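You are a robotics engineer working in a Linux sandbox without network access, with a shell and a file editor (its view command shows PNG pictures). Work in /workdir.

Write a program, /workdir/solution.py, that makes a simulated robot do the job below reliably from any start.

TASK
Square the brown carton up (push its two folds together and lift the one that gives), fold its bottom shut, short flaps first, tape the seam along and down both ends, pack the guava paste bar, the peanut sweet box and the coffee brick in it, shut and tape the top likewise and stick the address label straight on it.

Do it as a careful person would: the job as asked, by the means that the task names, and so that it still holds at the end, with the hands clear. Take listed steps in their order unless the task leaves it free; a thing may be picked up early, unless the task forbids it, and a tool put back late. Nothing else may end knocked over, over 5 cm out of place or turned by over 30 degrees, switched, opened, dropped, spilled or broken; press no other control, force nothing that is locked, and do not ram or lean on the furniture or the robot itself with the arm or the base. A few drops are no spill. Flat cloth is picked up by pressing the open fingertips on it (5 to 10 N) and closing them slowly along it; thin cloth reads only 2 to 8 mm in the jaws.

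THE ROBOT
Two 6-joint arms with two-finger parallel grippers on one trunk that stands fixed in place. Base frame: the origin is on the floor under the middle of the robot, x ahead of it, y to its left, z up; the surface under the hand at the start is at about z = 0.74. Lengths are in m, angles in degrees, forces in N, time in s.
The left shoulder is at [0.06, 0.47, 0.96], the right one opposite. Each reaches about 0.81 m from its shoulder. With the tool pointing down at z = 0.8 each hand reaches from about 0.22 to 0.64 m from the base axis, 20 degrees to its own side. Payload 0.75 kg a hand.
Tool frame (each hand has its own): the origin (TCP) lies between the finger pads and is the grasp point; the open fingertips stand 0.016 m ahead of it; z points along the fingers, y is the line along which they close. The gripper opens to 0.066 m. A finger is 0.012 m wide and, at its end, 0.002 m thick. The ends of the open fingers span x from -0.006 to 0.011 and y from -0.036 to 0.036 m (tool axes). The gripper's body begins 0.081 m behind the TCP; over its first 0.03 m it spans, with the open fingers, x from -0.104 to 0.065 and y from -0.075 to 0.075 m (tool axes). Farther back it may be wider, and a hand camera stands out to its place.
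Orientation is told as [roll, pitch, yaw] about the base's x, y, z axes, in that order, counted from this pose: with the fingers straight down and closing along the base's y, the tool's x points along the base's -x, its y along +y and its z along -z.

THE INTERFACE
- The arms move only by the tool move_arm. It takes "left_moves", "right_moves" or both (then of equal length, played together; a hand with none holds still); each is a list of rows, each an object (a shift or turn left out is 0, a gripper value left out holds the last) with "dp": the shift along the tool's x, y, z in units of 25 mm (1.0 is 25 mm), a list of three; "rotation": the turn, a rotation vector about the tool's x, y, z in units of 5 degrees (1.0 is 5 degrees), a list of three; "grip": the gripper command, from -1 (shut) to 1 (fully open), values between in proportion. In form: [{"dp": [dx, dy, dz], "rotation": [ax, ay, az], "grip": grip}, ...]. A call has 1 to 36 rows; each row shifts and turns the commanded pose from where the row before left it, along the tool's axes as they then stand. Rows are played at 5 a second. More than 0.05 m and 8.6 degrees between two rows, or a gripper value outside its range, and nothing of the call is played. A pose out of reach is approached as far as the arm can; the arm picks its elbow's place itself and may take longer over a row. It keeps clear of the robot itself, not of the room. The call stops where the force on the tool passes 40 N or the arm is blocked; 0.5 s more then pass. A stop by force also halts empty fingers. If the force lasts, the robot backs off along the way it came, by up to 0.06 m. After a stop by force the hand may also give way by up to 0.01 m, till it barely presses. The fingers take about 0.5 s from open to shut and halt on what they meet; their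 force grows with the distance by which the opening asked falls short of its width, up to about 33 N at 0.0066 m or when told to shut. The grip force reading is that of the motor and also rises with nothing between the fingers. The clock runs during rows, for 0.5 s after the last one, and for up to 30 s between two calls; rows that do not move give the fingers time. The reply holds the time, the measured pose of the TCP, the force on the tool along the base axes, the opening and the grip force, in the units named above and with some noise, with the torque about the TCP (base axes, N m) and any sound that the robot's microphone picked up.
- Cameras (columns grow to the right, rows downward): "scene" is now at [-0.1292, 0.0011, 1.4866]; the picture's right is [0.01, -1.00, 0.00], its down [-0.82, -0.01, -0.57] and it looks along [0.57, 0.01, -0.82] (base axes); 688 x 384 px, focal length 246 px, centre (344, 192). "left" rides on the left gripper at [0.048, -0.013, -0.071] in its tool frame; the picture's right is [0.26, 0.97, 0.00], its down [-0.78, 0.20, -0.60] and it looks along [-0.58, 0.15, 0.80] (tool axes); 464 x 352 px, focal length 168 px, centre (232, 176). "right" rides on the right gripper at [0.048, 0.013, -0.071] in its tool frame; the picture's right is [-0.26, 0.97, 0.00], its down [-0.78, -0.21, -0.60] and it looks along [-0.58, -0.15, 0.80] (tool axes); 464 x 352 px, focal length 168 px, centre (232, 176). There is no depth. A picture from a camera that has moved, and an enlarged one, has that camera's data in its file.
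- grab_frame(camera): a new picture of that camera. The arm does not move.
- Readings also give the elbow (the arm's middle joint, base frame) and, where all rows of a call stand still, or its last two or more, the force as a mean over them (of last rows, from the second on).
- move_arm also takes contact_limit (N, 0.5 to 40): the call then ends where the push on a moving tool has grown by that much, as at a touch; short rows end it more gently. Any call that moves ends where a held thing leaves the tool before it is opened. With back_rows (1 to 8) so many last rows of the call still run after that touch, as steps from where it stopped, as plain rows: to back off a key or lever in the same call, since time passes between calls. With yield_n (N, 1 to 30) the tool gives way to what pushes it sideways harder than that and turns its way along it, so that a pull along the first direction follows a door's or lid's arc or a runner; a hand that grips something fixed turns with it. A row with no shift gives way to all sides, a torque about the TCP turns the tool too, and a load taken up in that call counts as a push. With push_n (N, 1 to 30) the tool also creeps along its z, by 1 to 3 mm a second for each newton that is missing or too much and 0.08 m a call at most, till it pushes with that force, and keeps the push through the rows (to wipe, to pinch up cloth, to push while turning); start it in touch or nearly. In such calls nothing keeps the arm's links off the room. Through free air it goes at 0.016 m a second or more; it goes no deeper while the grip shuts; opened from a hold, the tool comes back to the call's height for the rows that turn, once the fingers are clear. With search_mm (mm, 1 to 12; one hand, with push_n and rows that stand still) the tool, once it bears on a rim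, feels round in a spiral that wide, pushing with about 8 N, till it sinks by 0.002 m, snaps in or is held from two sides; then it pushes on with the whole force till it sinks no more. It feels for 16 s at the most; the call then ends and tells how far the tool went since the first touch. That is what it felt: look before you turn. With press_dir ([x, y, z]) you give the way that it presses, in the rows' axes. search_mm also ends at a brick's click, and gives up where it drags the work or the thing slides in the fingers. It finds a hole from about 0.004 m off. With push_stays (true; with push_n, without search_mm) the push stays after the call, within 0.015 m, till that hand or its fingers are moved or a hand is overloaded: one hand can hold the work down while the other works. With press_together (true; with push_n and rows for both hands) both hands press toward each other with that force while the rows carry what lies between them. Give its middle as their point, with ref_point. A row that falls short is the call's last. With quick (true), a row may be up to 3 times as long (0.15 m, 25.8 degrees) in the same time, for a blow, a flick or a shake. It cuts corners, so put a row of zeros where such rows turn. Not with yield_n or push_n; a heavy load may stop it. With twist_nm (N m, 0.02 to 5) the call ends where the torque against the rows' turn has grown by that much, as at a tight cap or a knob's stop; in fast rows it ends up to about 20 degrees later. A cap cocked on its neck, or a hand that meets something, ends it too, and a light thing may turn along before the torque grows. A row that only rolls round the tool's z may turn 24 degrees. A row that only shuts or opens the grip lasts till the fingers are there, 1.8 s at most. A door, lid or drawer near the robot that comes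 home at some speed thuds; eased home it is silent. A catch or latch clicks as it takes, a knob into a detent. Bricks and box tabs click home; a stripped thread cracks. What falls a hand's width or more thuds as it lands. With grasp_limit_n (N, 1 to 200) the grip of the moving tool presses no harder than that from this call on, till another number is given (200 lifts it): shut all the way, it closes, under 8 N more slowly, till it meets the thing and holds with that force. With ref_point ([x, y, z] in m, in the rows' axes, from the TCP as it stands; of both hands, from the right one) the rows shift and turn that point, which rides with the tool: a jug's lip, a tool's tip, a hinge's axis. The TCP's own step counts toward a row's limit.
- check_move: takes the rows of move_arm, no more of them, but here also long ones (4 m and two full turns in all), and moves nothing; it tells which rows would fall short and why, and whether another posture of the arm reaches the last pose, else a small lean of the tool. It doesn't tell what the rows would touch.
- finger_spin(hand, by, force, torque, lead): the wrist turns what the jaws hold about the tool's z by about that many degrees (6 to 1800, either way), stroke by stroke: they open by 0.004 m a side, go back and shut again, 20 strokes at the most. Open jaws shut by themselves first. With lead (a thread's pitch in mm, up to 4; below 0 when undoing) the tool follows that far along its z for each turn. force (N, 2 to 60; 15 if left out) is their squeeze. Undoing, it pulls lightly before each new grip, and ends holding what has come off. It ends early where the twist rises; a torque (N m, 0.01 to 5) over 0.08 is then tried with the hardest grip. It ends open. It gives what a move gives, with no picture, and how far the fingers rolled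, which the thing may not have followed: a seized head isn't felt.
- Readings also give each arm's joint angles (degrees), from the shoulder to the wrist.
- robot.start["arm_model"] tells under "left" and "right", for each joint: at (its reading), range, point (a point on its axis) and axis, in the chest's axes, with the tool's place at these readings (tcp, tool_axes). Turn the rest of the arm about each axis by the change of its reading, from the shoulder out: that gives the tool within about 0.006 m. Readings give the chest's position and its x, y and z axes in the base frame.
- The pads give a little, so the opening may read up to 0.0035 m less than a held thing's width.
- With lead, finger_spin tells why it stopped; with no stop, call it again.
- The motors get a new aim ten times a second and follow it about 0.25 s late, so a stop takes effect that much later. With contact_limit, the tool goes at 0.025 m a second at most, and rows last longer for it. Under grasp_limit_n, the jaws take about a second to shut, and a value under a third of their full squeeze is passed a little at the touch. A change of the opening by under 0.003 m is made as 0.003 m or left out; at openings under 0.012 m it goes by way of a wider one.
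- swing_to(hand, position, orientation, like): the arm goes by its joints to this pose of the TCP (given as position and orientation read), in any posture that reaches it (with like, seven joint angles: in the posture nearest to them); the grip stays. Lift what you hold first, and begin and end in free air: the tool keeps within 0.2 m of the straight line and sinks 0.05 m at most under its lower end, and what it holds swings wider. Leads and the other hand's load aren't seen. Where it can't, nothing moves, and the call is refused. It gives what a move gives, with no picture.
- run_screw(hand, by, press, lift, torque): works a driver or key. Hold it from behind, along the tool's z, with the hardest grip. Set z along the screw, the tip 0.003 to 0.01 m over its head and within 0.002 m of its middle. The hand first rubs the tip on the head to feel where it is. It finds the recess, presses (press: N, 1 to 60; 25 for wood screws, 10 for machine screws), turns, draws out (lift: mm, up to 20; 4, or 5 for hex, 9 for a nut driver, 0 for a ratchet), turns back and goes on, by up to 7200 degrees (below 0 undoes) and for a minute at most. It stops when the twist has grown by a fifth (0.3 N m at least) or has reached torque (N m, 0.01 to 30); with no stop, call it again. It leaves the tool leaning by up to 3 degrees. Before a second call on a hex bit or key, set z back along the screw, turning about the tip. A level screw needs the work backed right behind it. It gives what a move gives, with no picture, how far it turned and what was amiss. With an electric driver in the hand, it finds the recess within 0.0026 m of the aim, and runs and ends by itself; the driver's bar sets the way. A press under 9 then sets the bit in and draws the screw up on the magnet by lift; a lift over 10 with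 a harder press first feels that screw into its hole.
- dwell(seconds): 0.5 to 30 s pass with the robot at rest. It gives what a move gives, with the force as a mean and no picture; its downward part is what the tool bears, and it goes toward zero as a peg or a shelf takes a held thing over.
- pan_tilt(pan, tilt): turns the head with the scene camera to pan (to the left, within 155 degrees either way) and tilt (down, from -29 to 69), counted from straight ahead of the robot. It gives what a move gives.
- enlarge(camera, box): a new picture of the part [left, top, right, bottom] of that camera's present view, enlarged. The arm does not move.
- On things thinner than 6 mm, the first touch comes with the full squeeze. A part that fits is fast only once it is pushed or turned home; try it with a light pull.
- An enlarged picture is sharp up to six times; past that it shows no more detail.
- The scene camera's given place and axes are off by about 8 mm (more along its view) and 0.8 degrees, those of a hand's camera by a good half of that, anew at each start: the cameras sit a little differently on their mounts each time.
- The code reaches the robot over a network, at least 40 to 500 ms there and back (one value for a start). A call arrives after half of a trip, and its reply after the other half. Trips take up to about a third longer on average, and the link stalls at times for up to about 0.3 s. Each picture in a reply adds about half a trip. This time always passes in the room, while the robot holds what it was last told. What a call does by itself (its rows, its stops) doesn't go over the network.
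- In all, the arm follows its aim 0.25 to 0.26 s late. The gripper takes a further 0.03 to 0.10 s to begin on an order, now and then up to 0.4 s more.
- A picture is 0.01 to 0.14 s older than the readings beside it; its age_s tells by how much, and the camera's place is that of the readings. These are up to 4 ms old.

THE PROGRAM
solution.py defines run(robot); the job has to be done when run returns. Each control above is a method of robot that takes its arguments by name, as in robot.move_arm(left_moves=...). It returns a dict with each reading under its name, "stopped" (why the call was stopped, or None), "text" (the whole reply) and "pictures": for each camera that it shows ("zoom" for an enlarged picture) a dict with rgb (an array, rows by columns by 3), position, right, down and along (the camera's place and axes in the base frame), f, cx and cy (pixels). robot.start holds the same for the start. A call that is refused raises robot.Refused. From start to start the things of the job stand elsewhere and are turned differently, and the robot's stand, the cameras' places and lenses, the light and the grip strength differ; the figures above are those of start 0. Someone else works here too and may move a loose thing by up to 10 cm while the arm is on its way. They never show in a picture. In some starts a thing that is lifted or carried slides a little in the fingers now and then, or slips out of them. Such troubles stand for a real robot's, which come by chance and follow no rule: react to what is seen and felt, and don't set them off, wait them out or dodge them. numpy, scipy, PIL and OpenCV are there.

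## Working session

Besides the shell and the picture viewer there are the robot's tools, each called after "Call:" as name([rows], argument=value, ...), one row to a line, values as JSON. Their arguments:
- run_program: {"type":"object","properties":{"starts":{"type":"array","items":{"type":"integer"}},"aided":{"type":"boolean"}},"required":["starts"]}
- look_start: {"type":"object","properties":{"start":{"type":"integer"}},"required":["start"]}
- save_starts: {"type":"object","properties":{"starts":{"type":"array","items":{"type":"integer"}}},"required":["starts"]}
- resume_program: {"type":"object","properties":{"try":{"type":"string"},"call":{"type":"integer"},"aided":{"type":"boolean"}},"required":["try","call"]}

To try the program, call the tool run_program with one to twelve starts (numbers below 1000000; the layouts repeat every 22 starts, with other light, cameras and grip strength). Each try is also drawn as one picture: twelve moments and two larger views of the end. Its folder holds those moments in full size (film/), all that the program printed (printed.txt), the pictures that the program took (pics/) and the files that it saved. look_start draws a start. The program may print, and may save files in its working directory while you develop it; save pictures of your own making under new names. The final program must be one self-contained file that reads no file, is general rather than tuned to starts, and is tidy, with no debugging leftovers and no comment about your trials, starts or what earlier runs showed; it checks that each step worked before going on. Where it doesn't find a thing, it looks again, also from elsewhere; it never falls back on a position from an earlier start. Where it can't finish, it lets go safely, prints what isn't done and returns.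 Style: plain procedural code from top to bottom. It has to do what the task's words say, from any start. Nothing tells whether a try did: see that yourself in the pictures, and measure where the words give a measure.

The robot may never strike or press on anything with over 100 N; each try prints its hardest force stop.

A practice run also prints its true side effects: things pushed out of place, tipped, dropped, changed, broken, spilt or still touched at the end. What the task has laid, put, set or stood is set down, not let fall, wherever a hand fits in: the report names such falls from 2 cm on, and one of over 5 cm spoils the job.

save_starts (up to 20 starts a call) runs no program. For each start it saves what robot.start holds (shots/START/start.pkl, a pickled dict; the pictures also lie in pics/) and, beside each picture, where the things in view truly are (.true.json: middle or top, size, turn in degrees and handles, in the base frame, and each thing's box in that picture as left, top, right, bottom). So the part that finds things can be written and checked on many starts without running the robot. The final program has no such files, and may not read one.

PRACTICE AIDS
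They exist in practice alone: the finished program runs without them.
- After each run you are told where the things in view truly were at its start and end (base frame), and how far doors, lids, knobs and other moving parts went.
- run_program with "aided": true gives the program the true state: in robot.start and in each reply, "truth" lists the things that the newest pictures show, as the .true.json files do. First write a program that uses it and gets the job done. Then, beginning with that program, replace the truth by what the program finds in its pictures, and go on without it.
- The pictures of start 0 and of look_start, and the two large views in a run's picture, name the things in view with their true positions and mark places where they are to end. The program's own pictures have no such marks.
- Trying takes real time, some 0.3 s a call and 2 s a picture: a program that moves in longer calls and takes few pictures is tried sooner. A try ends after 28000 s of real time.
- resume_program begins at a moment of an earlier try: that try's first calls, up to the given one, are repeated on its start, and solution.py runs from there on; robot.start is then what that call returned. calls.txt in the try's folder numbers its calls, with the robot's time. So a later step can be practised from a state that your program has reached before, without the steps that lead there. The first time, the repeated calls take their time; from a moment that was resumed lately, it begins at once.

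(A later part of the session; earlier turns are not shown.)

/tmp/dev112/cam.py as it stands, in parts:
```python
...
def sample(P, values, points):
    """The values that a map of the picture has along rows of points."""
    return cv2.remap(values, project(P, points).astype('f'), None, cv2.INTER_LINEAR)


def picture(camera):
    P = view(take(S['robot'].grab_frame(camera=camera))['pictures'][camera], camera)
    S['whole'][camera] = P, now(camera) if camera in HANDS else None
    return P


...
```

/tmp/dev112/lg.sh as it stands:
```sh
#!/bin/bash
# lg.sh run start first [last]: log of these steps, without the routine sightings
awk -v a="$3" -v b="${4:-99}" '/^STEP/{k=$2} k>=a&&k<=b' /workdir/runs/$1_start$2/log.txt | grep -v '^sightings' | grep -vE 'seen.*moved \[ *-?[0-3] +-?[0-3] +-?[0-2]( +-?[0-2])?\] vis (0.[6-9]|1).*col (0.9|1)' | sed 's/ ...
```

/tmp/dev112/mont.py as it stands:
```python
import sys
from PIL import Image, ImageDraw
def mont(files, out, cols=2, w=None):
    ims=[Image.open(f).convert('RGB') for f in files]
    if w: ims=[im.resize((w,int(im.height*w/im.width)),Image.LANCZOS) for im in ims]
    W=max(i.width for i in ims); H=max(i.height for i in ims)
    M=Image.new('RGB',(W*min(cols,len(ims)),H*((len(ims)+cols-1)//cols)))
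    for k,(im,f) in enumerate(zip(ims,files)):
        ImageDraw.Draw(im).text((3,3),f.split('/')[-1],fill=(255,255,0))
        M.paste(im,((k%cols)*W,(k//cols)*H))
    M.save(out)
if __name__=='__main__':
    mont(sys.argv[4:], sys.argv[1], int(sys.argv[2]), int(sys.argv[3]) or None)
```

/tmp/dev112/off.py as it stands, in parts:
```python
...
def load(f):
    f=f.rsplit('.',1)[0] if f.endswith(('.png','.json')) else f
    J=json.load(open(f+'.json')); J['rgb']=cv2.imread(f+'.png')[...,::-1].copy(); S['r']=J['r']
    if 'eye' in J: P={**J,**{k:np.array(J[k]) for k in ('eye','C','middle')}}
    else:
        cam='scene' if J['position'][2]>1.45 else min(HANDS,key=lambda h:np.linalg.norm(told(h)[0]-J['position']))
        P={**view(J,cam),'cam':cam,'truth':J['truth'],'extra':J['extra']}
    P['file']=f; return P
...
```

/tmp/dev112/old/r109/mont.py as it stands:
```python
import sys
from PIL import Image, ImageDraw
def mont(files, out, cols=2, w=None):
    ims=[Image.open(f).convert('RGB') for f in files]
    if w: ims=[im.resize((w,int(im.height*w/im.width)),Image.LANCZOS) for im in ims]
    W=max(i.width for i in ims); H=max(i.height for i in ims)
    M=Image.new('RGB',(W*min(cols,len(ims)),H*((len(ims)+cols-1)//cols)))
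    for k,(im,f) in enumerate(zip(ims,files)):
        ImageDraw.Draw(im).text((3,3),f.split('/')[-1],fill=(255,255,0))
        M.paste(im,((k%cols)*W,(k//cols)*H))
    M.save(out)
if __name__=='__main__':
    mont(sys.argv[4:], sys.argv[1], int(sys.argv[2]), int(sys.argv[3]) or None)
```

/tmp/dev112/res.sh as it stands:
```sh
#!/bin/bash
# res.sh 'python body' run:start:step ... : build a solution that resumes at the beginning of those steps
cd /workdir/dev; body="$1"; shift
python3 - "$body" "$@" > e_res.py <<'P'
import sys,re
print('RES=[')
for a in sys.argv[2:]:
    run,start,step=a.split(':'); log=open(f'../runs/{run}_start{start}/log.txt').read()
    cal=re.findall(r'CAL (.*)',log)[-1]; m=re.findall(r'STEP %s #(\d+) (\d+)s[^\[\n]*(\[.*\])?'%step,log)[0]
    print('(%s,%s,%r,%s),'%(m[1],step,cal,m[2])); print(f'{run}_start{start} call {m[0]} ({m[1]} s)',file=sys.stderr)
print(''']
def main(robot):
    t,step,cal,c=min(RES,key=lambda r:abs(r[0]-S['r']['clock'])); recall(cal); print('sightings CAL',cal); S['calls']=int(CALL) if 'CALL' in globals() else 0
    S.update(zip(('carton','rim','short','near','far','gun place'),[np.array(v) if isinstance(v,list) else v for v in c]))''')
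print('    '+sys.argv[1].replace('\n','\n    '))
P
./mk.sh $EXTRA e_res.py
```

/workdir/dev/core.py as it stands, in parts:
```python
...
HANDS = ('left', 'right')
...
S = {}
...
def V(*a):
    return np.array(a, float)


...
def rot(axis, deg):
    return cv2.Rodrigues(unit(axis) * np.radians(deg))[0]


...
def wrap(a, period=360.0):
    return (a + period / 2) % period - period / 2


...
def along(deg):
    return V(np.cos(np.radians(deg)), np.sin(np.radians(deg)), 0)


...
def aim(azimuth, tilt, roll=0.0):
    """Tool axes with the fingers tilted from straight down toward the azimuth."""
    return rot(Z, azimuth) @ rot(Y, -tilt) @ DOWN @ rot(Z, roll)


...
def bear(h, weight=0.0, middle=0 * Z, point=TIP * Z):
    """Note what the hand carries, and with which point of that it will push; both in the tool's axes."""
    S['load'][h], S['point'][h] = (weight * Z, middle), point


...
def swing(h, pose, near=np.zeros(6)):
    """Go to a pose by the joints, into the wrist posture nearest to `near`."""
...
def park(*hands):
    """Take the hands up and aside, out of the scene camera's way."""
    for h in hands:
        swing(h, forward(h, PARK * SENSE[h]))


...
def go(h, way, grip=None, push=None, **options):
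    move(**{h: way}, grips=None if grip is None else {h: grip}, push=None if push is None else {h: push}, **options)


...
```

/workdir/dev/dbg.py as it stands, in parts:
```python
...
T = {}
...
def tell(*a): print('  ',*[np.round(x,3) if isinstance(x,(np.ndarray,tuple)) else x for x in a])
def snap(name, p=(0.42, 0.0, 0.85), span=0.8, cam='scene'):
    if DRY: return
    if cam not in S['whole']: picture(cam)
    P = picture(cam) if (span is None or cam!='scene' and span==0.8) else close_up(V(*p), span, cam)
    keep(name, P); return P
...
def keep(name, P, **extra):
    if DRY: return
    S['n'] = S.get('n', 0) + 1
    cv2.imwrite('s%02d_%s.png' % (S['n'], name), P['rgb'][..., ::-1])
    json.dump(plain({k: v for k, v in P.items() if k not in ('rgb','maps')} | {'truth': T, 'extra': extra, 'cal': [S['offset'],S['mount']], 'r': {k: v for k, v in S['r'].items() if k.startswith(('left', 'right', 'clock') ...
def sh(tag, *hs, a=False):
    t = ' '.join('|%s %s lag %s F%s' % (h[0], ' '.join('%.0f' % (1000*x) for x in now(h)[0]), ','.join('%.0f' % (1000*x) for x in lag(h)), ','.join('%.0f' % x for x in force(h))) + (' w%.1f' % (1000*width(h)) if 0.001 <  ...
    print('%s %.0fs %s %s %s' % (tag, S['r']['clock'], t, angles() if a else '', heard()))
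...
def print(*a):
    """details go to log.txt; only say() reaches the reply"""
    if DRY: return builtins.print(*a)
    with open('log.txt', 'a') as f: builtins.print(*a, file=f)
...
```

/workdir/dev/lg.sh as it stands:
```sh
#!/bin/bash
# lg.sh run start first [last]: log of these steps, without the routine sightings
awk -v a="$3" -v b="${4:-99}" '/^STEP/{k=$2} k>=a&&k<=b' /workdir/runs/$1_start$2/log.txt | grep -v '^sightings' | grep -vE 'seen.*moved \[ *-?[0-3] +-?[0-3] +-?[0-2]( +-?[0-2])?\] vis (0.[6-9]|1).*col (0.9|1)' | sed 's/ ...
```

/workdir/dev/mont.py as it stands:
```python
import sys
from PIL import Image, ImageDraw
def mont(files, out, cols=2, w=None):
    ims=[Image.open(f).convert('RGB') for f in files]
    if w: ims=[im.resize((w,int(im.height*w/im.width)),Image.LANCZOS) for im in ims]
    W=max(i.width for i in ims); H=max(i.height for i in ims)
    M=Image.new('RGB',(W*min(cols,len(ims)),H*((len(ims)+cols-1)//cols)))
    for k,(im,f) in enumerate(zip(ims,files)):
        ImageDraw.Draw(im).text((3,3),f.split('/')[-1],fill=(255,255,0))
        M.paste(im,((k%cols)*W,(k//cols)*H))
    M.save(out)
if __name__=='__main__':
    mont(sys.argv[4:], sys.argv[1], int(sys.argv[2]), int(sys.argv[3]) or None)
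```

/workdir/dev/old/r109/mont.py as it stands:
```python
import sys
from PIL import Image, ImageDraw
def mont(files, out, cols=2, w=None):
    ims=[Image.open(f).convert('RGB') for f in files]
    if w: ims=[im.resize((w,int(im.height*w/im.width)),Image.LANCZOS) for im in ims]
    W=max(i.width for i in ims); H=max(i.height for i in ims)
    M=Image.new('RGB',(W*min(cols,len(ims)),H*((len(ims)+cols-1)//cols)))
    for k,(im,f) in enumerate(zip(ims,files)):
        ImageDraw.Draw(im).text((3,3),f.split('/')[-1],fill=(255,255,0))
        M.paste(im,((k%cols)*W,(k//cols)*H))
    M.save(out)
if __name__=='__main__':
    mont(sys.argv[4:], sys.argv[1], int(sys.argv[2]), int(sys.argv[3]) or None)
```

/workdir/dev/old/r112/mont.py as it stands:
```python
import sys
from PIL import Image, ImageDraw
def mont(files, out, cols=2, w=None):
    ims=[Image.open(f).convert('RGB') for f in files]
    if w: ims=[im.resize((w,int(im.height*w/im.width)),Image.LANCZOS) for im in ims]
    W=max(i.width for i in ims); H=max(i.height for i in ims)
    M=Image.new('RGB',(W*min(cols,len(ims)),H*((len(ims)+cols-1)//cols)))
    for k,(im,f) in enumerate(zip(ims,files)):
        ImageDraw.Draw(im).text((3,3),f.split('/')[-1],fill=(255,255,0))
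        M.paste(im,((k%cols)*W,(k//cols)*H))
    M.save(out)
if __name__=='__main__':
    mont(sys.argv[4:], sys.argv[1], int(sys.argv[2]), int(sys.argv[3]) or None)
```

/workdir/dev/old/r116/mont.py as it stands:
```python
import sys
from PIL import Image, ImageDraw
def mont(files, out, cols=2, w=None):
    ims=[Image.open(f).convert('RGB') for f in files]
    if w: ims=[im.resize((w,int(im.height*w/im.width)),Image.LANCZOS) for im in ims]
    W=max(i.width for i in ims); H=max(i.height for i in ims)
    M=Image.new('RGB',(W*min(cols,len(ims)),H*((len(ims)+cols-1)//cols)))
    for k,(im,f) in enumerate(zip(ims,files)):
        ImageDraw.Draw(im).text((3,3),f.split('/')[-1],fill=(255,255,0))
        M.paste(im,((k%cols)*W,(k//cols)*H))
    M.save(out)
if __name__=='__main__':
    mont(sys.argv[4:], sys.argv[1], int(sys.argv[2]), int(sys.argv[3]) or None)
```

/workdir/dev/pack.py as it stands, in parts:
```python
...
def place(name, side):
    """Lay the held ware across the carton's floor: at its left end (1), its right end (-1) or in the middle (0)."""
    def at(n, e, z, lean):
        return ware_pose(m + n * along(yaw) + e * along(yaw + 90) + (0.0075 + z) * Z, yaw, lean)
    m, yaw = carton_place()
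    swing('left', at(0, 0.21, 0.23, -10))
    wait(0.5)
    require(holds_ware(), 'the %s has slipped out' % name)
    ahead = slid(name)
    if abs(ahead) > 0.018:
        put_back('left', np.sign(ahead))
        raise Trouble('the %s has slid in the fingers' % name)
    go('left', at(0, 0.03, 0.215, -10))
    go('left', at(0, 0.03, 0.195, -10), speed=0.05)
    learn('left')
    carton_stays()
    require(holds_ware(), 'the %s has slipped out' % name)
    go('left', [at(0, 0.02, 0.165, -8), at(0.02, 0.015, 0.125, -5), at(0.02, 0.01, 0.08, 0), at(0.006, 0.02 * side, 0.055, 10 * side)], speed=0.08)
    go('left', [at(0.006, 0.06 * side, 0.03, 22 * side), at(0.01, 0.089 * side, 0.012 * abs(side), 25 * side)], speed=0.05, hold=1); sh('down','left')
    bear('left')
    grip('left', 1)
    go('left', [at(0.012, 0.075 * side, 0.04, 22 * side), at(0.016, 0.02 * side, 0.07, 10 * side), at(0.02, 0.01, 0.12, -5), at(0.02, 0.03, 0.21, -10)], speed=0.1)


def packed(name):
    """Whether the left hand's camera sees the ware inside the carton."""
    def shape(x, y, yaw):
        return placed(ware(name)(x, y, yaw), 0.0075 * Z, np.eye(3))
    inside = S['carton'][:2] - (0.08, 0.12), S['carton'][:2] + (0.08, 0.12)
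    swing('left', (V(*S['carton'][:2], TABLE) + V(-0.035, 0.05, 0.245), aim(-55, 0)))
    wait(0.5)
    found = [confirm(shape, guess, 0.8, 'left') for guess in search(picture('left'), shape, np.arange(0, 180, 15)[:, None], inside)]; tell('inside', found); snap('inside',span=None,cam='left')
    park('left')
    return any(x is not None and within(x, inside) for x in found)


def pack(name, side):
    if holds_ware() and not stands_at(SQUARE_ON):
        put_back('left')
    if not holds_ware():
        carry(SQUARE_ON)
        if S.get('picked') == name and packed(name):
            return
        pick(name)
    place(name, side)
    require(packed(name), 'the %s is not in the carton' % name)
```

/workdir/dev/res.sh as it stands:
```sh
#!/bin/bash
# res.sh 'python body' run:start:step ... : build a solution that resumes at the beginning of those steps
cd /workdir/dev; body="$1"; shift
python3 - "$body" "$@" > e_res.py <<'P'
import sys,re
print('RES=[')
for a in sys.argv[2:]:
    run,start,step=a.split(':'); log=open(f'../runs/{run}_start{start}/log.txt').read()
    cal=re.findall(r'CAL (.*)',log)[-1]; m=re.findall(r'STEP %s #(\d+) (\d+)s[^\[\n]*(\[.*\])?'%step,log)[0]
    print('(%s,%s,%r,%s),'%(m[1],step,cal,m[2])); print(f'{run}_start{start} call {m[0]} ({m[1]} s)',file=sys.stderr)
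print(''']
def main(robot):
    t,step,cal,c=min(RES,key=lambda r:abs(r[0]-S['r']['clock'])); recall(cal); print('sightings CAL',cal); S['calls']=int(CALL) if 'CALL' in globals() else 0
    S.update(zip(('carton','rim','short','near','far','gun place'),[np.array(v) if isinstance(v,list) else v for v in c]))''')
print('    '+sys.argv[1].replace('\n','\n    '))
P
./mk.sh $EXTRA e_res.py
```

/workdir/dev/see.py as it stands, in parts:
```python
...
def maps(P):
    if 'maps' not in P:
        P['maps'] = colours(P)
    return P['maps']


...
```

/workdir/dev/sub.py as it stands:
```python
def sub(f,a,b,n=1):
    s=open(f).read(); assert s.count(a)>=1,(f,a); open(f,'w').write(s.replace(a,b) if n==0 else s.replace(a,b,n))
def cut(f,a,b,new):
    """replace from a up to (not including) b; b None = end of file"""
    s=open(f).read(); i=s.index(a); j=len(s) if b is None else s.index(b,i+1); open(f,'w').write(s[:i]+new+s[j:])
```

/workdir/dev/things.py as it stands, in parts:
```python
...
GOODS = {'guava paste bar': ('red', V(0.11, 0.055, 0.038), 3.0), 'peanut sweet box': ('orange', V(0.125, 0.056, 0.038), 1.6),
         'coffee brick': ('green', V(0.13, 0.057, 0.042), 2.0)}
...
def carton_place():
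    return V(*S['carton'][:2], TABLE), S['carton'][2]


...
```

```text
truly, at the start (base frame, m): guava paste bar middle [0.333, 0.36, 0.759], turned 71.0 degrees; brown carton inside top [0.431, 0.159, 0.828], turned -94.0 degrees; peanut sweet box middle [0.588, 0.356, 0.759], turned 13.0 degrees; coffee brick middle [0.45, 0.427, 0.761], turned -115.0 degrees; address label middle [0.508, -0.48, 0.815], turned -55.0 degrees; brown carton back bottom flap middle [0.369, -0.007, 0.752], turned to 0.0 degrees (shut 90.0, open 0.0); brown carton back wall middle [0.462, -0.014, 0.752], turned to 178.0 degrees (shut 90.0, open 0.0); brown carton front bottom flap middle [0.382, 0.162, 0.742], turned to 0.0 degrees (shut 90.0, open 0.0); brown carton back top flap middle [0.556, -0.021, 0.752], turned to 0.0 degrees (shut 90.0, open 0.0); brown carton left bottom flap middle [0.388, 0.197, 0.749], turned to 0.0 degrees (shut 90.0, open 0.0); brown carton left wall middle [0.478, 0.19, 0.749], turned to 2.0 degrees (shut 90.0, open 0.0); red tape gun middle [0.503, -0.261, 0.769], turned 1.0 degrees; brown carton left top flap middle [0.567, 0.184, 0.749], turned to 0.0 degrees (shut 90.0, open 0.0)
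truly, at the end (base frame, m): brown carton middle [0.475, 0.04, 0.792], turned -25.0 degrees; guava paste bar middle [0.519, -0.063, 0.766], turned 66.0 degrees; brown carton inside top [0.438, -0.039, 0.748], turned -25.0 degrees; peanut sweet box middle [0.362, 0.007, 0.766], turned 66.0 degrees; coffee brick middle [0.444, -0.025, 0.764], turned 66.0 degrees; address label middle [0.425, -0.077, 0.845], turned -115.0 degrees; label feeder middle [0.529, -0.466, 0.777], turned -55.0 degrees
truly, parts that move: brown carton back bottom flap turns from 90 (shut) to 0 (open) degrees: 0 at the start, 0 to 90.3 on the way, 90 at the end; brown carton back wall turns from 90 (shut) to 0 (open) degrees: 178 at the start, 45 to 178 on the way, 89.3 at the end; brown carton front bottom flap turns from 90 (shut) to 0 (open) degrees: 0 at the start, 0 to 90.3 on the way, 90 at the end; brown carton back top flap turns from 90 (shut) to 0 (open) degrees: 0 at the start, -1.4 to 90.3 on the way, 90.2 at the end; brown carton left bottom flap turns from 90 (shut) to 0 (open) degrees: 0 at the start, 0 to 144.2 on the way, 89.7 at the end; brown carton left wall turns from 90 (shut) to 0 (open) degrees: 2 at the start, 2 to 135 on the way, 90.7 at the end; brown carton left top flap turns from 90 (shut) to 0 (open) degrees: 0 at the start, 0 to 128.7 on the way, 89.9 at the end; brown carton front top flap turns from 90 (shut) to 0 (open) degrees: 0 at the start, -1.5 to 90.3 on the way, 90.2 at the end
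ALL DONE 941s

start 53: the program ran to its end; ended at 1193 s after 737 calls; force stops 0; side effects: none; picture: runs/125_start53/film.png
truly, at the start (base frame, m): brown carton middle [0.488, 0.082, 0.742], turned -89.0 degrees; guava paste bar middle [0.417, 0.5, 0.759], turned 121.0 degrees; brown carton inside top [0.443, 0.081, 0.828], turned -89.0 degrees; peanut sweet box middle [0.413, 0.354, 0.759], turned 125.0 degrees; coffee brick middle [0.624, 0.364, 0.761], turned 2.0 degrees; address label middle [0.45, -0.482, 0.815], turned -89.0 degrees; brown carton back bottom flap middle [0.397, -0.09, 0.752], turned to 0.0 degrees (shut 90.0, open 0.0); brown carton back wall middle [0.491, -0.088, 0.752], turned to 178.0 degrees (shut 90.0, open 0.0); brown carton front bottom flap middle [0.394, 0.08, 0.742], turned to 0.0 degrees (shut 90.0, open 0.0); brown carton left bottom flap middle [0.397, 0.115, 0.749], turned to 0.0 degrees (shut 90.0, open 0.0); brown carton left wall middle [0.487, 0.117, 0.749], turned to 2.0 degrees (shut 90.0, open 0.0); brown carton back top flap middle [0.585, -0.086, 0.752], turned to 0.0 degrees (shut 90.0, open 0.0); red tape gun middle [0.507, -0.276, 0.769], turned 10.0 degrees; brown carton front top flap middle [0.581, 0.084, 0.742], turned to 0.0 degrees (shut 90.0, open 0.0); brown carton left top flap middle [0.577, 0.119, 0.749], turned to 0.0 degrees (shut 90.0, open 0.0)
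truly, at the end (base frame, m): brown carton middle [0.474, 0.04, 0.792], turned -23.0 degrees; guava paste bar middle [0.53, -0.058, 0.766], turned 68.0 degrees; brown carton inside top [0.44, -0.04, 0.748], turned -23.0 degrees; peanut sweet box middle [0.368, 0.001, 0.766], turned 69.0 degrees; coffee brick middle [0.451, -0.029, 0.764], turned 68.0 degrees; address label middle [0.432, -0.085, 0.845], turned -113.0 degrees; label feeder middle [0.476, -0.482, 0.777], turned -89.0 degrees; red tape gun middle [0.516, -0.279, 0.769], turned 8.0 degrees
truly, parts that move: brown carton back bottom flap turns from 90 (shut) to 0 (open) degrees: 0 at the start, 0 to 90.6 on the way, 90 at the end; brown carton back wall turns from 90 (shut) to 0 (open) degrees: 178 at the start, 45 to 178 on the way, 90.1 at the end; brown carton front bottom flap turns from 90 (shut) to 0 (open) degrees: 0 at the start, -0.7 to 90.5 on the way, 90 at the end; brown carton left bottom flap turns from 90 (shut) to 0 (open) degrees: 0 at the start, -0.1 to 144 on the way, 89.7 at the end; brown carton left wall turns from 90 (shut) to 0 (open) degrees: 2 at the start, 2 to 135 on the way, 89.9 at the end; brown carton back top flap turns from 90 (shut) to 0 (open) degrees: 0 at the start, -0.9 to 90.3 on the way, 90.2 at the end; brown carton front top flap turns from 90 (shut) to 0 (open) degrees: 0 at the start, -1.5 to 90.3 on the way, 90.2 at the end; brown carton left top flap turns from 90 (shut) to 0 (open) degrees: 0 at the start, 0 to 127.9 on the way, 89.9 at the end
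TROUBLE #278 463s the tape is not all along the seam and down both ends | tape:1342
TROUBLE #348 591s a move was cut short (stopped in row 7 (right hand): the held thing left the tool) | tape:1339 lay_gun:1218
ALL DONE 1191s
```

```bash
cd /workdir/dev; for s in 44 46 49 51; do echo "== $s"; W=150 ./lg.sh 125 $s 7 9 | grep -B3 -E 'inside' | grep -E 'inside|left|TROUB' | head -12;  ls ../runs/125_start$s | grep -E 'inside.png' | tr '\n' ' '; done
```

```text
== 44
 inside [array([ 0.4377, -0.0873, -0.048 ])]
TROUBLE #332 490s a move was cut short (stopped in row 4 (left hand): the held thing left the tool) | pack:1468 pick:1410
 seen orange1 left [381 77 82] moved [ -1 -6 -23] vis 0.53 col 0.91 spilt 0.43
 inside [array([ 0.3815, 0.0772, 82.3844])]
 seen green1 left [431 1 4] moved [-5 3 4] vis 0.70 col 0.86 spilt 0.00
 inside [array([0.4311, 0.0009, 3.7401])]
s12_inside.png s15_inside.png s20_inside.png == 46
 inside [array([ 0.4397, -0.0905, 0.2048])]
 seen orange1 left [458 104 40] moved [ 2 54 -5] vis 0.84 col 0.96 spilt 0.54
 inside [array([ 0.4576, 0.1041, 40.2964])]
 seen green1 left [442 11 0] moved [-15 10 0] vis 0.42 col 0.77 spilt 0.00
 inside [None]
 seen green1 left [443 -9 3] moved [-15 -10 3] vis 0.43 col 0.83 spilt 0.00
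 inside [array([ 0.443 , -0.0093, 2.7941])]
s12_inside.png s16_inside.png s22_inside.png s25_inside.png == 49
 inside [array([ 0.4362, -0.0932, -0.1346])]
 seen orange1 left [458 121 176] moved [ 9 67 26] vis 0.77 col 0.99 spilt 0.48
 inside [array([ 0.4582, 0.1215, 176.4973])]
 seen orange1 left [462 102 151] moved [ 9 52 16] vis 0.80 col 1.00 spilt 0.50
 inside [array([ 0.4623, 0.1017, 151.4307])]
 seen green1 left [442 9 -3] moved [-2 7 -3] vis 0.66 col 0.87 spilt 0.00
 inside [array([ 0.4417, 0.0086, -2.6731])]
s12_inside.png s16_inside.png s18_inside.png s24_inside.png == 51
 seen red1 left [438 -91 0] moved [-2 -4 0] vis 0.86 col 0.84 spilt 0.00
 inside [array([ 0.4376, -0.0912, -0.1987])]
 seen orange1 left [436 86 27] moved [-5 48 -3] vis 0.91 col 1.00 spilt 0.68
 inside [array([ 0.4361, 0.0865, 27.2181])]
 seen green1 left [441 -7 3] moved [ 0 -5 3] vis 0.71 col 0.68 spilt 0.00
 inside [None]
TROUBLE #374 589s the coffee brick is not in the carton | pack:1470
 seen green1 left [439 -8 -1] moved [-3 -6 -1] vis 0.72 col 0.70 spilt 0.00
 inside [None]
TROUBLE #400 616s the coffee brick is nowhere to be seen | pack:1468 pick:1390 find_ware:698 find:694
 seen green1 left [440 8 -4] moved [-2 10 -4] vis 0.65 col 0.70 spilt 0.00
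 inside [None]
s13_inside.png s17_inside.png s22_inside.png s25_inside.png s28_inside.png s31_inside.png s34_inside.png s37_inside.png 
```

```bash
cd /workdir/dev; R=../runs/125_start; python3 mont.py /tmp/m.png 4 464 ${R}44/s12_inside.png ${R}44/s15_inside.png ${R}44/s20_inside.png ${R}46/s16_inside.png ${R}46/s22_inside.png ${R}49/s16_inside.png ${R}49/s24_inside.png ${R}51/s17_inside.png ${R}51/s22_inside.png $(ls ${R}51/*poor_green* | head -1) $(ls ${R}46/*poor_green* | head -1) ${R}51/s23_trouble.png
```

```text
Traceback (most recent call last):
  File "/workdir/dev/mont.py", line 13, in <module>
    mont(sys.argv[4:], sys.argv[1], int(sys.argv[2]), int(sys.argv[3]) or None)
    ~~~~^^^^^^^^^^^^^^^^^^^^^^^^^^^^^^^^^^^^^^^^^^^^^^^^^^^^^^^^^^^^^^^^^^^^^^^
  File "/workdir/dev/mont.py", line 4, in mont
    ims=[Image.open(f).convert('RGB') for f in files]
         ~~~~~~~~~~^^^
PIL.UnidentifiedImageError: cannot identify image file '../runs/125_start51/s21_poor_green1.json'
```

View /tmp/m.png

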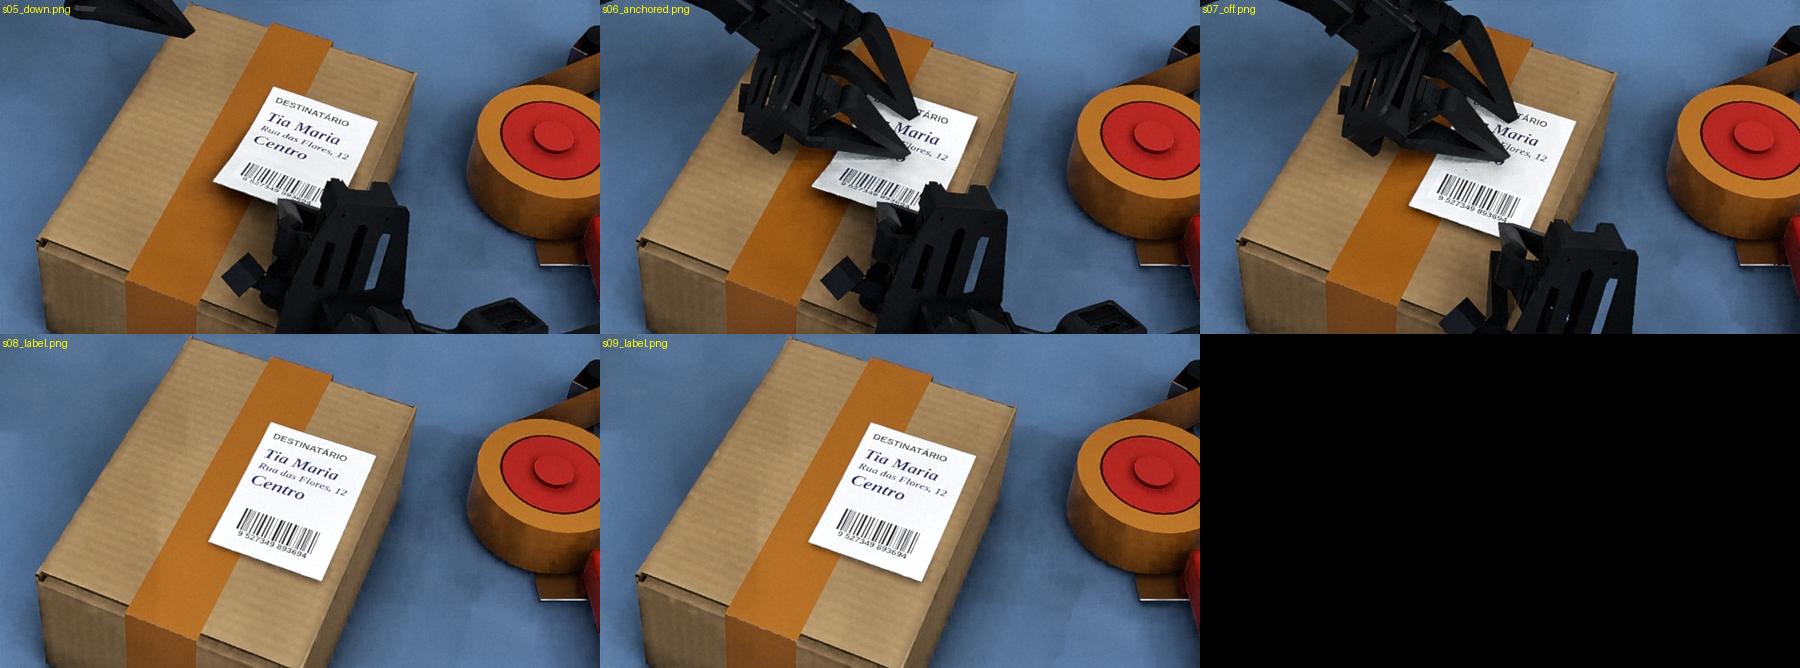

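```bash
cd /workdir/dev; R=../runs/125_start; python3 mont.py /tmp/m.png 4 464 ${R}44/s12_inside.png ${R}44/s15_inside.png ${R}44/s20_inside.png ${R}46/s16_inside.png ${R}46/s22_inside.png ${R}49/s16_inside.png ${R}49/s24_inside.png ${R}51/s17_inside.png ${R}51/s22_inside.png $(ls ${R}51/*poor_green*.png | tail -1) $(ls ${R}46/*poor_green*.png | tail -1) ${R}51/s23_trouble.png && echo ok
```

```text
ok
```

View /tmp/m.png

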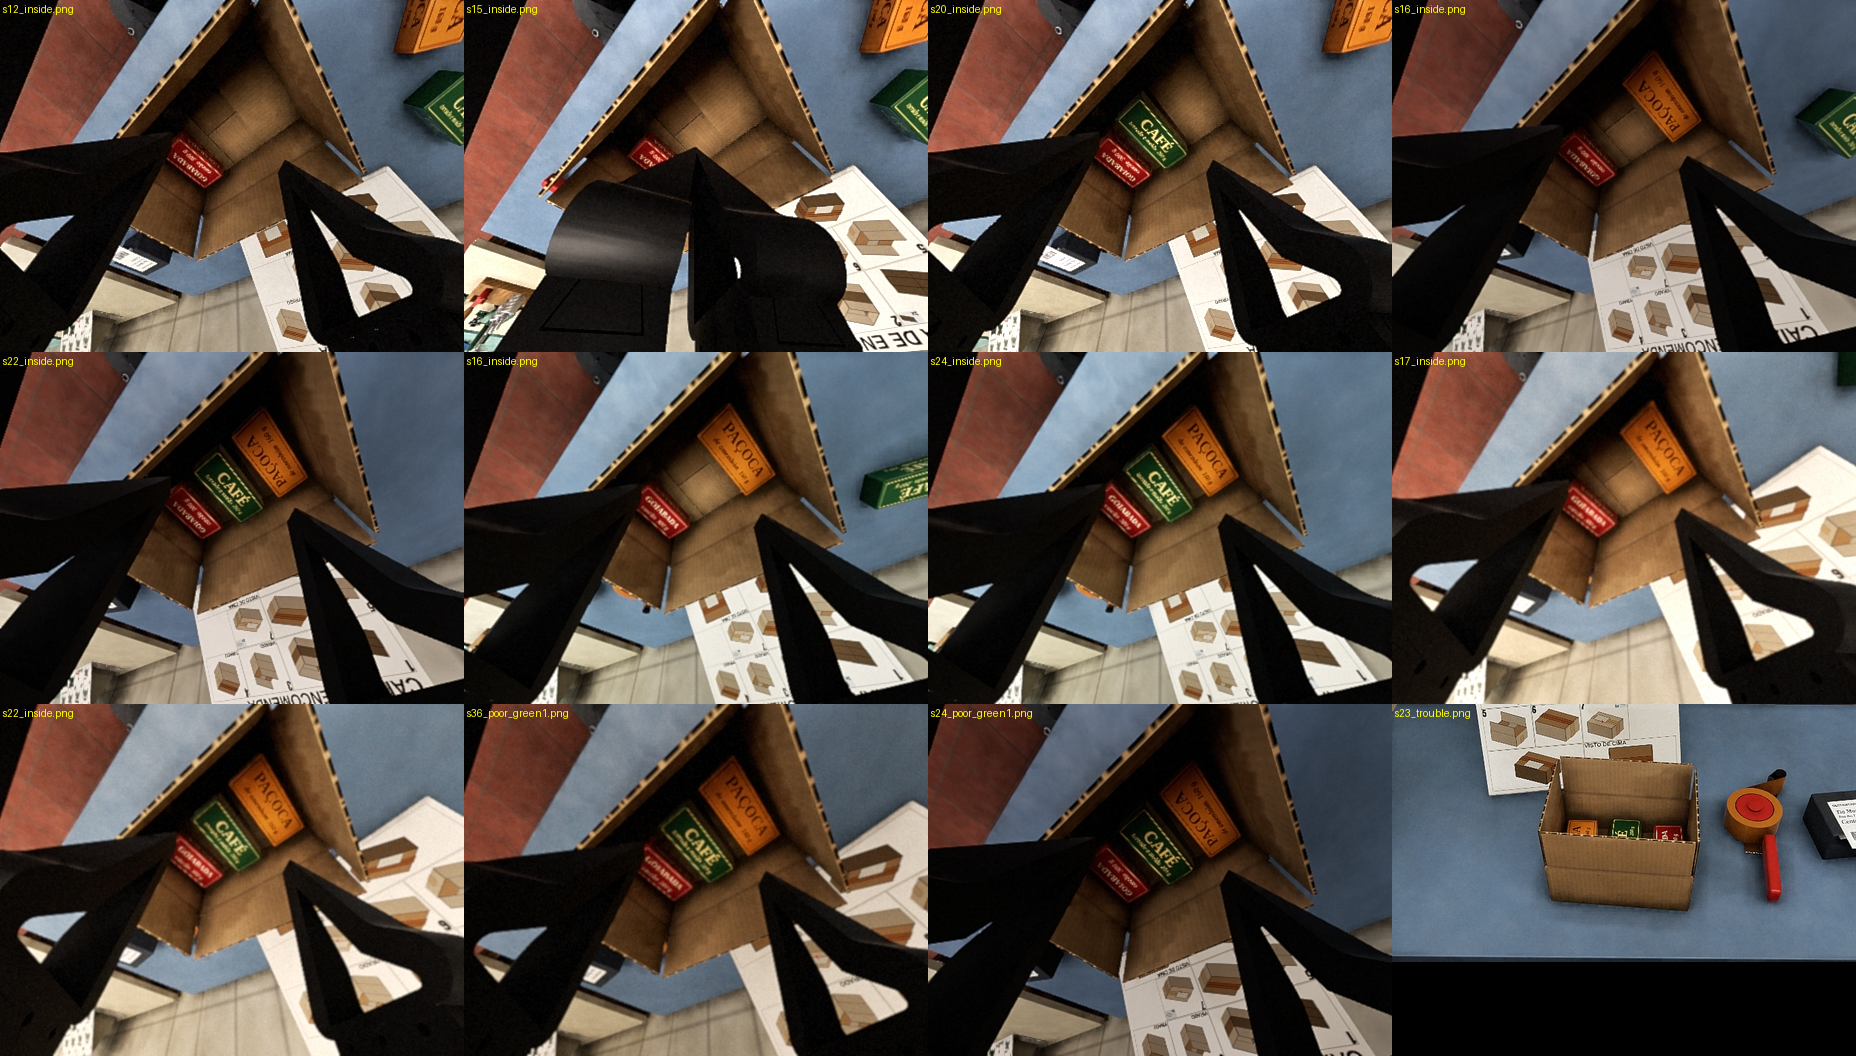

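```bash
cd /workdir/dev; cat > k72.py <<'E'
exec(open('/workdir/dev/off.py').read())
rows=[]
for f in sorted(glob.glob('../runs/1[12]*/s*_inside.png')):
    P=load(f); T=P['truth']
    if 'inside' not in T: continue
    c=V(*T['inside']['top']); yaw=wrap(T['inside']['yaw']+90,180)
    has={n:n in T and np.linalg.norm((V(*T[n]['centre'])-c)[:2])<0.13 for n in GOODS}
    pts=V(*[[c+a*along(yaw)+b*along(yaw+90)+0.038*Z for a in np.linspace(-.05,.07,49)] for b in np.linspace(-.115,.115,93)])
    h,s,v=[sample(P,m,pts) for m in cv2.split(cv2.cvtColor(cv2.GaussianBlur(P['rgb'].astype('f')/255,(0,0),0.8),cv2.COLOR_RGB2HSV))]
    rgb=sample(P,cv2.GaussianBlur(P['rgb'].astype('f')/255,(0,0),0.8),pts)
    M=maps(P); warm=(h>17)&(h<50)
    wall=V(*[[c+0.083*along(yaw)+b*along(yaw+90)+z*Z for z in np.linspace(.07,.15,20)] for b in np.linspace(-.08,.08,30)])
    wr=np.median(sample(P,P['rgb'].astype('f')/255,wall).reshape(-1,3),0); ws=1-wr.min()/wr.max()
    ch=rgb[...,0]-rgb[...,2]
    rows.append((f[8:],has,(sample(P,M['red'],pts)>0).mean(),(sample(P,M['green'],pts)>0).mean(),ws,wr.max(),np.percentile(s[warm&(v>0.25)],90) if (warm&(v>0.25)).sum()>20 else 0,np.percentile(ch*warm,92),wr[0]-wr[2]))
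for n,k in (('guava paste bar',2),('coffee brick',3)):
    for b in (True,False): v=[r[k] for r in rows if r[1][n]==b]; print(n,b,len(v),np.percentile(v,[0,5,50,95,100]) if v else '')
np.set_printoptions(precision=3)
for b in (True,False):
    R=V(*[r[4:] for r in rows if r[1]['peanut sweet box']==b]); print(b,len(R))
    for name,v in (('sat',R[:,2]),('sat-wall',R[:,2]-R[:,0]),('chroma',R[:,3]),('chroma/wall',R[:,3]/R[:,4])): print('  ',name,np.percentile(v,[0,5,50,95,100]))
E
python3 k72.py
```

```text
guava paste bar True 115 [0.   0.18 0.21 0.25 0.27]
guava paste bar False 2 [0. 0. 0. 0. 0.]
coffee brick True 37 [0.18 0.2  0.23 0.25 0.25]
coffee brick False 80 [0. 0. 0. 0. 0.]
True 72
   sat [0.553 0.855 0.919 0.947 0.955]
   sat-wall [0.073 0.307 0.37  0.454 0.483]
   chroma [0.269 0.46  0.614 0.731 0.763]
   chroma/wall [1.078 1.903 2.284 2.741 3.062]
False 45
   sat [0.481 0.521 0.59  0.682 0.7  ]
   sat-wall [0.016 0.028 0.057 0.158 0.463]
   chroma [0.174 0.228 0.299 0.387 0.41 ]
   chroma/wall [ 1.022  1.053  1.154 12.673 26.963]
```

```bash
cd /workdir/dev; cat > k73.py <<'E'
exec(open('/workdir/dev/off.py').read())
rows=[]
for f in sorted(glob.glob('../runs/1[12]*/s*_inside.png')):
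    P=load(f); T=P['truth']
    if 'inside' not in T: continue
    c=V(*T['inside']['top']); yaw=wrap(T['inside']['yaw']+90,180)
    has={n:n in T and np.linalg.norm((V(*T[n]['centre'])-c)[:2])<0.13 for n in GOODS}
    pts=V(*[[c+a*along(yaw)+b*along(yaw+90)+0.038*Z for a in np.linspace(-.05,.07,49)] for b in np.linspace(-.115,.115,93)])
    R=P['rgb'][...,0]
    rows.append((f[8:],has['peanut sweet box'],[np.mean(sample(P,maps(P)['orange']*(R>t),pts)>0) for t in (0,50,70,90,0.35*np.percentile(R,98))]))
np.set_printoptions(precision=3)
for b in (True,False): print(b,np.percentile([r[2] for r in rows if r[1]==b],[0,2,5,50,95,100],axis=0).T)
print([r for r in rows if r[1] and r[2][2]<0.15])
E
python3 k73.py; W=170 ./lg.sh 125 45 10 11 | head -42
```

```text
True [[0.026 0.117 0.261 0.332 0.461 0.476]
 [0.022 0.103 0.224 0.258 0.335 0.343]
 [0.014 0.093 0.21  0.238 0.274 0.282]
 [0.002 0.075 0.189 0.222 0.25  0.257]
 [0.004 0.084 0.202 0.226 0.254 0.259]]
False [[0.032 0.034 0.035 0.085 0.182 0.231]
 [0.    0.001 0.002 0.011 0.093 0.141]
 [0.    0.    0.    0.    0.034 0.06 ]
 [0.    0.    0.    0.    0.001 0.008]
 [0.    0.    0.    0.    0.002 0.016]]
[('117_start14/s28_inside.png', np.True_, [np.float64(0.026333113890717578), np.float64(0.02413868773315778), np.float64(0.015580425718674566), np.float64(0.005047180162387536), np.float64(0.005705508009655475)]), ('117_start14/s30_inside.png', np.True_, [np.float64(0.028527540048277376), np.float64(0.02216370419135396), np.float64(0.013824884792626729), np.float64(0.0015360983102918587), np.float64(0.003949967083607637)])]
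STEP 10 #475 657s folding the top short flaps [[0.42047970891652775, 0.00041558202474049406, 0.028401008148023245], 0.1025, 0, 0, 0, [0.5011189738144356, -0.3231830241545
short 672s |l 413 82 828 lag 4,11,-7 F-4,-3,8 |r 418 -84 829 lag 0,-9,-8 F-4,3,9 ltf=128 rtf=128 in[421, -3, 748] -91.0 
shorts 681s ltf=77 rtf=77 in[421, -3, 748] -91.0 
STEP 11 #494 690s folding the top long flaps [[0.4212613007846356, 0.0005420100302758165, 0.41844414265789776], 0.1025, 80, 0, 0, [0.5011189738144356, -0.3231830241545113
pinch 701s |l 336 94 854 lag -1,0,-2 F-0,-0,6 w2.6 |r 335 -94 854 lag -1,0,-1 F-2,-2,7 w2.6 ltf=91 in[422, -3, 748] -90.0 
leant 706s |l 352 96 856 lag -8,-1,-7 F-3,2,10 w2.6 |r 351 -93 855 lag -7,-1,-7 F-3,-1,12 w2.6 btf=52 ltf=99 rtf=109 in[421, -2, 749] -91.0 
started 718s btf=14 ltf=78 rtf=83 in[410, -102, 774] -84.0 
 seen brown5 scene [ 366 -213 108] moved [ -55 -213 108] vis 0.93 col 0.95 spilt 0.46
 seen brown5 scene [ 343 -203 -1 -1] moved [-22 15 -1 -1] vis 0.94 col 0.97 spilt 0.03
 seen brown5 scene [ 343 -203 -1 -4] moved [ 0 0 0 -3] vis 0.94 col 0.97 spilt 0.03
carried 744s |l 343 84 832 lag -3,-4,-1 F-3,12,1 |r 476 -163 830 lag -2,3,2 F2,-7,-1 btf=7 ltf=76 rtf=73 in[415, -45, 748] -31.0 
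fold12 f4 763s |l 471 56 925 lag -20,-17,-1 F-3,12,2 |r 386 -108 914 lag -1,5,4 F-11,-14,3 btf=8 ftf=9 ltf=76 rtf=73 in[422, -25, 748] -30.0 
fold12 f8 764s |l 472 56 926 lag -21,-16,-2 F7,12,3 |r 387 -108 914 lag -2,5,4 F-11,-17,5 btf=8 ftf=9 ltf=76 rtf=73 in[422, -24, 748] -30.0 
fold12 f12 765s |l 473 55 928 lag -22,-15,-4 F0,18,2 |r 387 -107 914 lag -2,4,4 F-14,-20,4 btf=8 ftf=9 ltf=76 rtf=73 in[422, -24, 748] -30.0 
 stop: row 2 (left hand): the arm was blocked (hand on something outside)
TROUBLE #546 766s a move was cut short (stopped in row 2 (left hand): the arm was blocked (hand on something outside)) | fold_long:1118 <genexpr>:1118 folds:1101
at 766s |l 477 59 928 lag 0,0,0 F-2,3,-0 |r 387 -107 913 lag 0,0,0 F-1,-2,-0 
 seen brown5 scene [422 -21 61] moved [10 19 -1] vis 0.88 col 0.95 spilt 0.02
carried 790s |l 493 129 830 lag -5,-5,1 F-10,12,2 |r 353 -124 833 lag -1,2,0 F-8,-15,8 btf=8 ltf=76 rtf=73 in[424, -2, 748] -83.0 
 seen brown5 scene [420 3 6] moved [0 3 6] vis 0.95 col 0.98 spilt 0.00
carried 815s |l 492 127 830 lag -3,-3,0 F-10,8,2 |r 349 -124 832 lag 3,1,1 F0,-2,-5 btf=8 ltf=76 rtf=73 in[422, -2, 748] -85.0 
 seen brown5 scene [421 2 5] moved [1 2 5] vis 0.95 col 0.98 spilt 0.00
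short 839s |l 439 105 847 lag -30,-10,-26 F1,8,23 |r 455 -100 846 lag -29,10,-25 F5,-2,24 btf=30 ltf=121 rtf=123 in[422, -2, 748] -85.0 
short 845s |l 422 98 837 lag -20,-3,-16 F-0,4,16 |r 447 -100 848 lag -27,9,-27 F4,-1,28 btf=27 ltf=130 rtf=117 in[421, -2, 748] -85.0 
short 851s |l 415 98 837 lag -18,-3,-15 F-1,3,14 |r 442 -98 849 lag -28,7,-28 F3,-1,28 btf=27 ltf=130 rtf=113 in[421, -2, 748] -85.0 
shorts 860s btf=11 ltf=79 rtf=78 in[420, -2, 748] -85.0 
TROUBLE #614 868s the short flaps do not go down | fold_long:1107 fold_short:1056
at 868s |l 387 528 1099 lag -1,-1,-1 F2,1,-2 |r 385 -528 1097 lag 0,0,2 F7,-1,2 
carried 884s |l 338 79 833 lag 3,1,-2 F-0,8,3 |r 479 -165 831 lag -5,5,2 F2,-10,3 btf=11 ltf=79 rtf=78 in[411, -46, 748] -29.0 
 seen brown5 scene [404 -40 65] moved [-6 0 2] vis 0.88 col 0.94 spilt 0.01
fold12 f4 904s |l 452 52 925 lag -13,-10,-1 F-1,10,3 |r 382 -108 916 lag -3,4,2 F-11,-15,4 btf=13 ftf=12 ltf=79 rtf=78 in[409, -28, 748] -28.0 
fold12 f8 905s |l 452 51 925 lag -13,-9,-2 F-2,14,3 |r 383 -108 915 lag -3,5,3 F-8,-16,5 btf=13 ftf=12 ltf=79 rtf=78 in[409, -28, 748] -28.0 
fold12 f12 906s |l 453 50 926 lag -13,-8,-3 F-1,16,4 |r 383 -107 915 lag -3,4,3 F-9,-17,5 btf=14 ftf=13 ltf=79 rtf=79 in[409, -28, 748] -28.0 
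 stop: row 2 (left hand): the arm was blocked (hand on something outside)
TROUBLE #642 907s a move was cut short (stopped in row 2 (left hand): the arm was blocked (hand on something outside)) | fold_long:1118 <genexpr>:1118 folds:1101
at 907s |l 458 55 927 lag 0,0,0 F-1,4,0 |r 383 -108 914 lag 0,0,0 F-0,-4,2 
 seen brown5 scene [410 -25 63] moved [ 6 15 -1] vis 0.89 col 0.95 spilt 0.01
carried 932s |l 493 129 828 lag -4,-5,2 F-4,8,0 |r 356 -126 836 lag -5,4,-3 F-0,-11,8 btf=11 ltf=79 rtf=77 in[430, -2, 748] -82.0 
 seen brown5 scene [419 5 3] moved [-1 5 3] vis 0.95 col 0.98 spilt 0.00
short 959s |l 436 107 844 lag -27,-9,-23 F2,6,20 |r 446 -97 844 lag -26,9,-23 F2,-2,20 btf=32 ltf=127 rtf=125 in[419, 0, 748] -87.0 
short 965s |l 418 101 837 lag -15,-3,-16 F2,0,17 |r 430 -92 838 lag -15,4,-17 F-3,-4,17 btf=20 ltf=131 rtf=128 in[419, 0, 748] -87.0 
short 971s |l 413 100 837 lag -16,-3,-16 F-4,4,16 |r 435 -97 849 lag -27,10,-28 F-1,-4,28 btf=24 ltf=131 rtf=113 in[419, 1, 748] -87.0 
```

```bash
cd /workdir/dev; python3 - <<'E'
from sub import *
cut('pack.py','def packed(name):','def pack(name','''def packed(name):
    """Whether the left hand's camera sees the ware's colour on the carton's floor. Shaded card passes for a dark orange."""
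    (m, yaw), colour = carton_place(), GOODS[name][0]
    floor = V(*[[m + rot(Z, yaw) @ V(n, e, 0.038) for n in np.linspace(-0.05, 0.07, 50)] for e in np.linspace(-0.115, 0.115, 90)])
    swing('left', (m + V(-0.035, 0.05, 0.245), aim(-55, 0)))
    go('left', S['goal']['left'], grip=1, hold=2)
    P = picture('left'); keep('inside',P)
    park('left')
    lit = P['rgb'][..., 0] > 70 if colour == 'orange' else 1
    share = np.mean(sample(P, maps(P)[colour] * lit, floor) > 0); tell('inside', share)
    return share > 0.11


''')
sub('pack.py',"""speed=0.05, hold=1); sh('down','left')
    bear('left')""","""speed=0.05, hold=1); sh('down','left')
    bear('left')""")
E
cat > x3.py <<'E'
_move=move
def move(*a,**k):
    _move(*a,**k)
    if S.get('film'): sh('m',*HANDS,a=True); snap('m',V(0.38,-0.05,0.87),0.5); snap('r',span=None,cam='right'); sh(' ',a=True)
_wait=wait
def wait(s):
    _wait(s)
    if s==5: S['film']=True; snap('m',V(0.38,-0.05,0.87),0.5); snap('r',span=None,cam='right')
E
EXTRA=x3.py ./res.sh 'start_long()' 125:45:11
```

```text
125_start45 call 494 (690 s)
```

Call:
resume_program(try="125_start45", call=494, aided=true)

```text
start 45: the program ran to its end; ended at 699 s after 17 calls; force stops 5, the hardest at 61 N; side effects: yd coffee was dropped, not set down; coffee brick was let fall 20 cm into its place; picture: runs/126_start45/film.png
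truly, at the start (base frame, m): guava paste bar middle [0.355, 0.343, 0.759], turned 89.0 degrees; brown carton inside top [0.455, 0.06, 0.828], turned -90.0 degrees; peanut sweet box middle [0.623, 0.376, 0.759], turned -100.0 degrees; coffee brick middle [0.682, 0.245, 0.761], turned 6.0 degrees; address label middle [0.575, -0.48, 0.815], turned -90.0 degrees; brown carton back bottom flap middle [0.406, -0.11, 0.752], turned to 0.0 degrees (shut 90.0, open 0.0); brown carton front bottom flap middle [0.406, 0.06, 0.742], turned to 0.0 degrees (shut 90.0, open 0.0); brown carton left bottom flap middle [0.41, 0.095, 0.749], turned to 0.0 degrees (shut 90.0, open 0.0); brown carton back wall middle [0.5, -0.11, 0.752], turned to 178.0 degrees (shut 90.0, open 0.0); brown carton left wall middle [0.5, 0.095, 0.749], turned to 2.0 degrees (shut 90.0, open 0.0)
truly, at the end (base frame, m): brown carton middle [0.291, 0.008, 0.742], turned -85.0 degrees; guava paste bar middle [0.521, 0.02, 0.759], turned -56.0 degrees; coffee brick middle [0.679, -0.012, 0.761], turned 176.0 degrees; address label middle [0.575, -0.48, 0.815], turned -90.0 degrees; brown carton right wall middle [0.299, -0.114, 0.829], turned to 89.8 degrees (shut 90.0, open 0.0); brown carton left top flap middle [0.369, 0.131, 0.83], turned to 7.4 degrees (shut 90.0, open 0.0); brown carton right bottom flap middle [0.247, -0.075, 0.828], turned to 87.3 degrees (shut 90.0, open 0.0); brown carton right top flap middle [0.388, -0.101, 0.83], turned to 6.8 degrees (shut 90.0, open 0.0); brown carton back wall middle [0.287, 0.007, 0.915], turned to 90.2 degrees (shut 90.0, open 0.0); brown carton back bottom flap middle [0.207, 0.001, 0.883], turned to 45.1 degrees (shut 90.0, open 0.0); brown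 carton left wall middle [0.279, 0.129, 0.829], turned to 89.8 degrees (shut 90.0, open 0.0); brown carton back top flap middle [0.381, 0.015, 0.918], turned to -1.0 degrees (shut 90.0, open 0.0); brown carton front bottom flap middle [0.213, 0.001, 0.774], turned to 51.7 degrees (shut 90.0, open 0.0); brown carton front top flap middle [0.384, 0.016, 0.742], turned to -1.8 degrees (shut 90.0, open 0.0); brown carton left bottom flap middle [0.234, 0.082, 0.828], turned to 87.5 degrees (shut 90.0, open 0.0); red tape gun middle [0.555, -0.25, 0.769], turned 171.0 degrees
truly, parts that move: brown carton back bottom flap turns from 90 (shut) to 0 (open) degrees: 0 at the start, -0.2 to 90.3 on the way, 45.1 at the end; brown carton front bottom flap turns from 90 (shut) to 0 (open) degrees: 0 at the start, -1.5 to 90.3 on the way, 51.7 at the end; brown carton left bottom flap turns from 90 (shut) to 0 (open) degrees: 0 at the start, 0 to 143.6 on the way, 87.5 at the end; brown carton back wall turns from 90 (shut) to 0 (open) degrees: 178 at the start, 45 to 178 on the way, 90.2 at the end; brown carton left wall turns from 90 (shut) to 0 (open) degrees: 2 at the start, 2 to 135 on the way, 89.8 at the end; brown carton back top flap turns from 90 (shut) to 0 (open) degrees: 0 at the start, -2.3 to 2.4 on the way, -1 at the end; brown carton left top flap turns from 90 (shut) to 0 (open) degrees: 0 at the start, 0 to 20.9 on the way, 7.4 at the end; brown carton front top flap turns from 90 (shut) to 0 (open) degrees: 0 at the start, -10 to 3.1 on the way, -1.8 at the end
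ABORT step None Trouble('something was moved while the hand was on its way') start_long:1065 carry:978 carton_stays:737 stays:732
```

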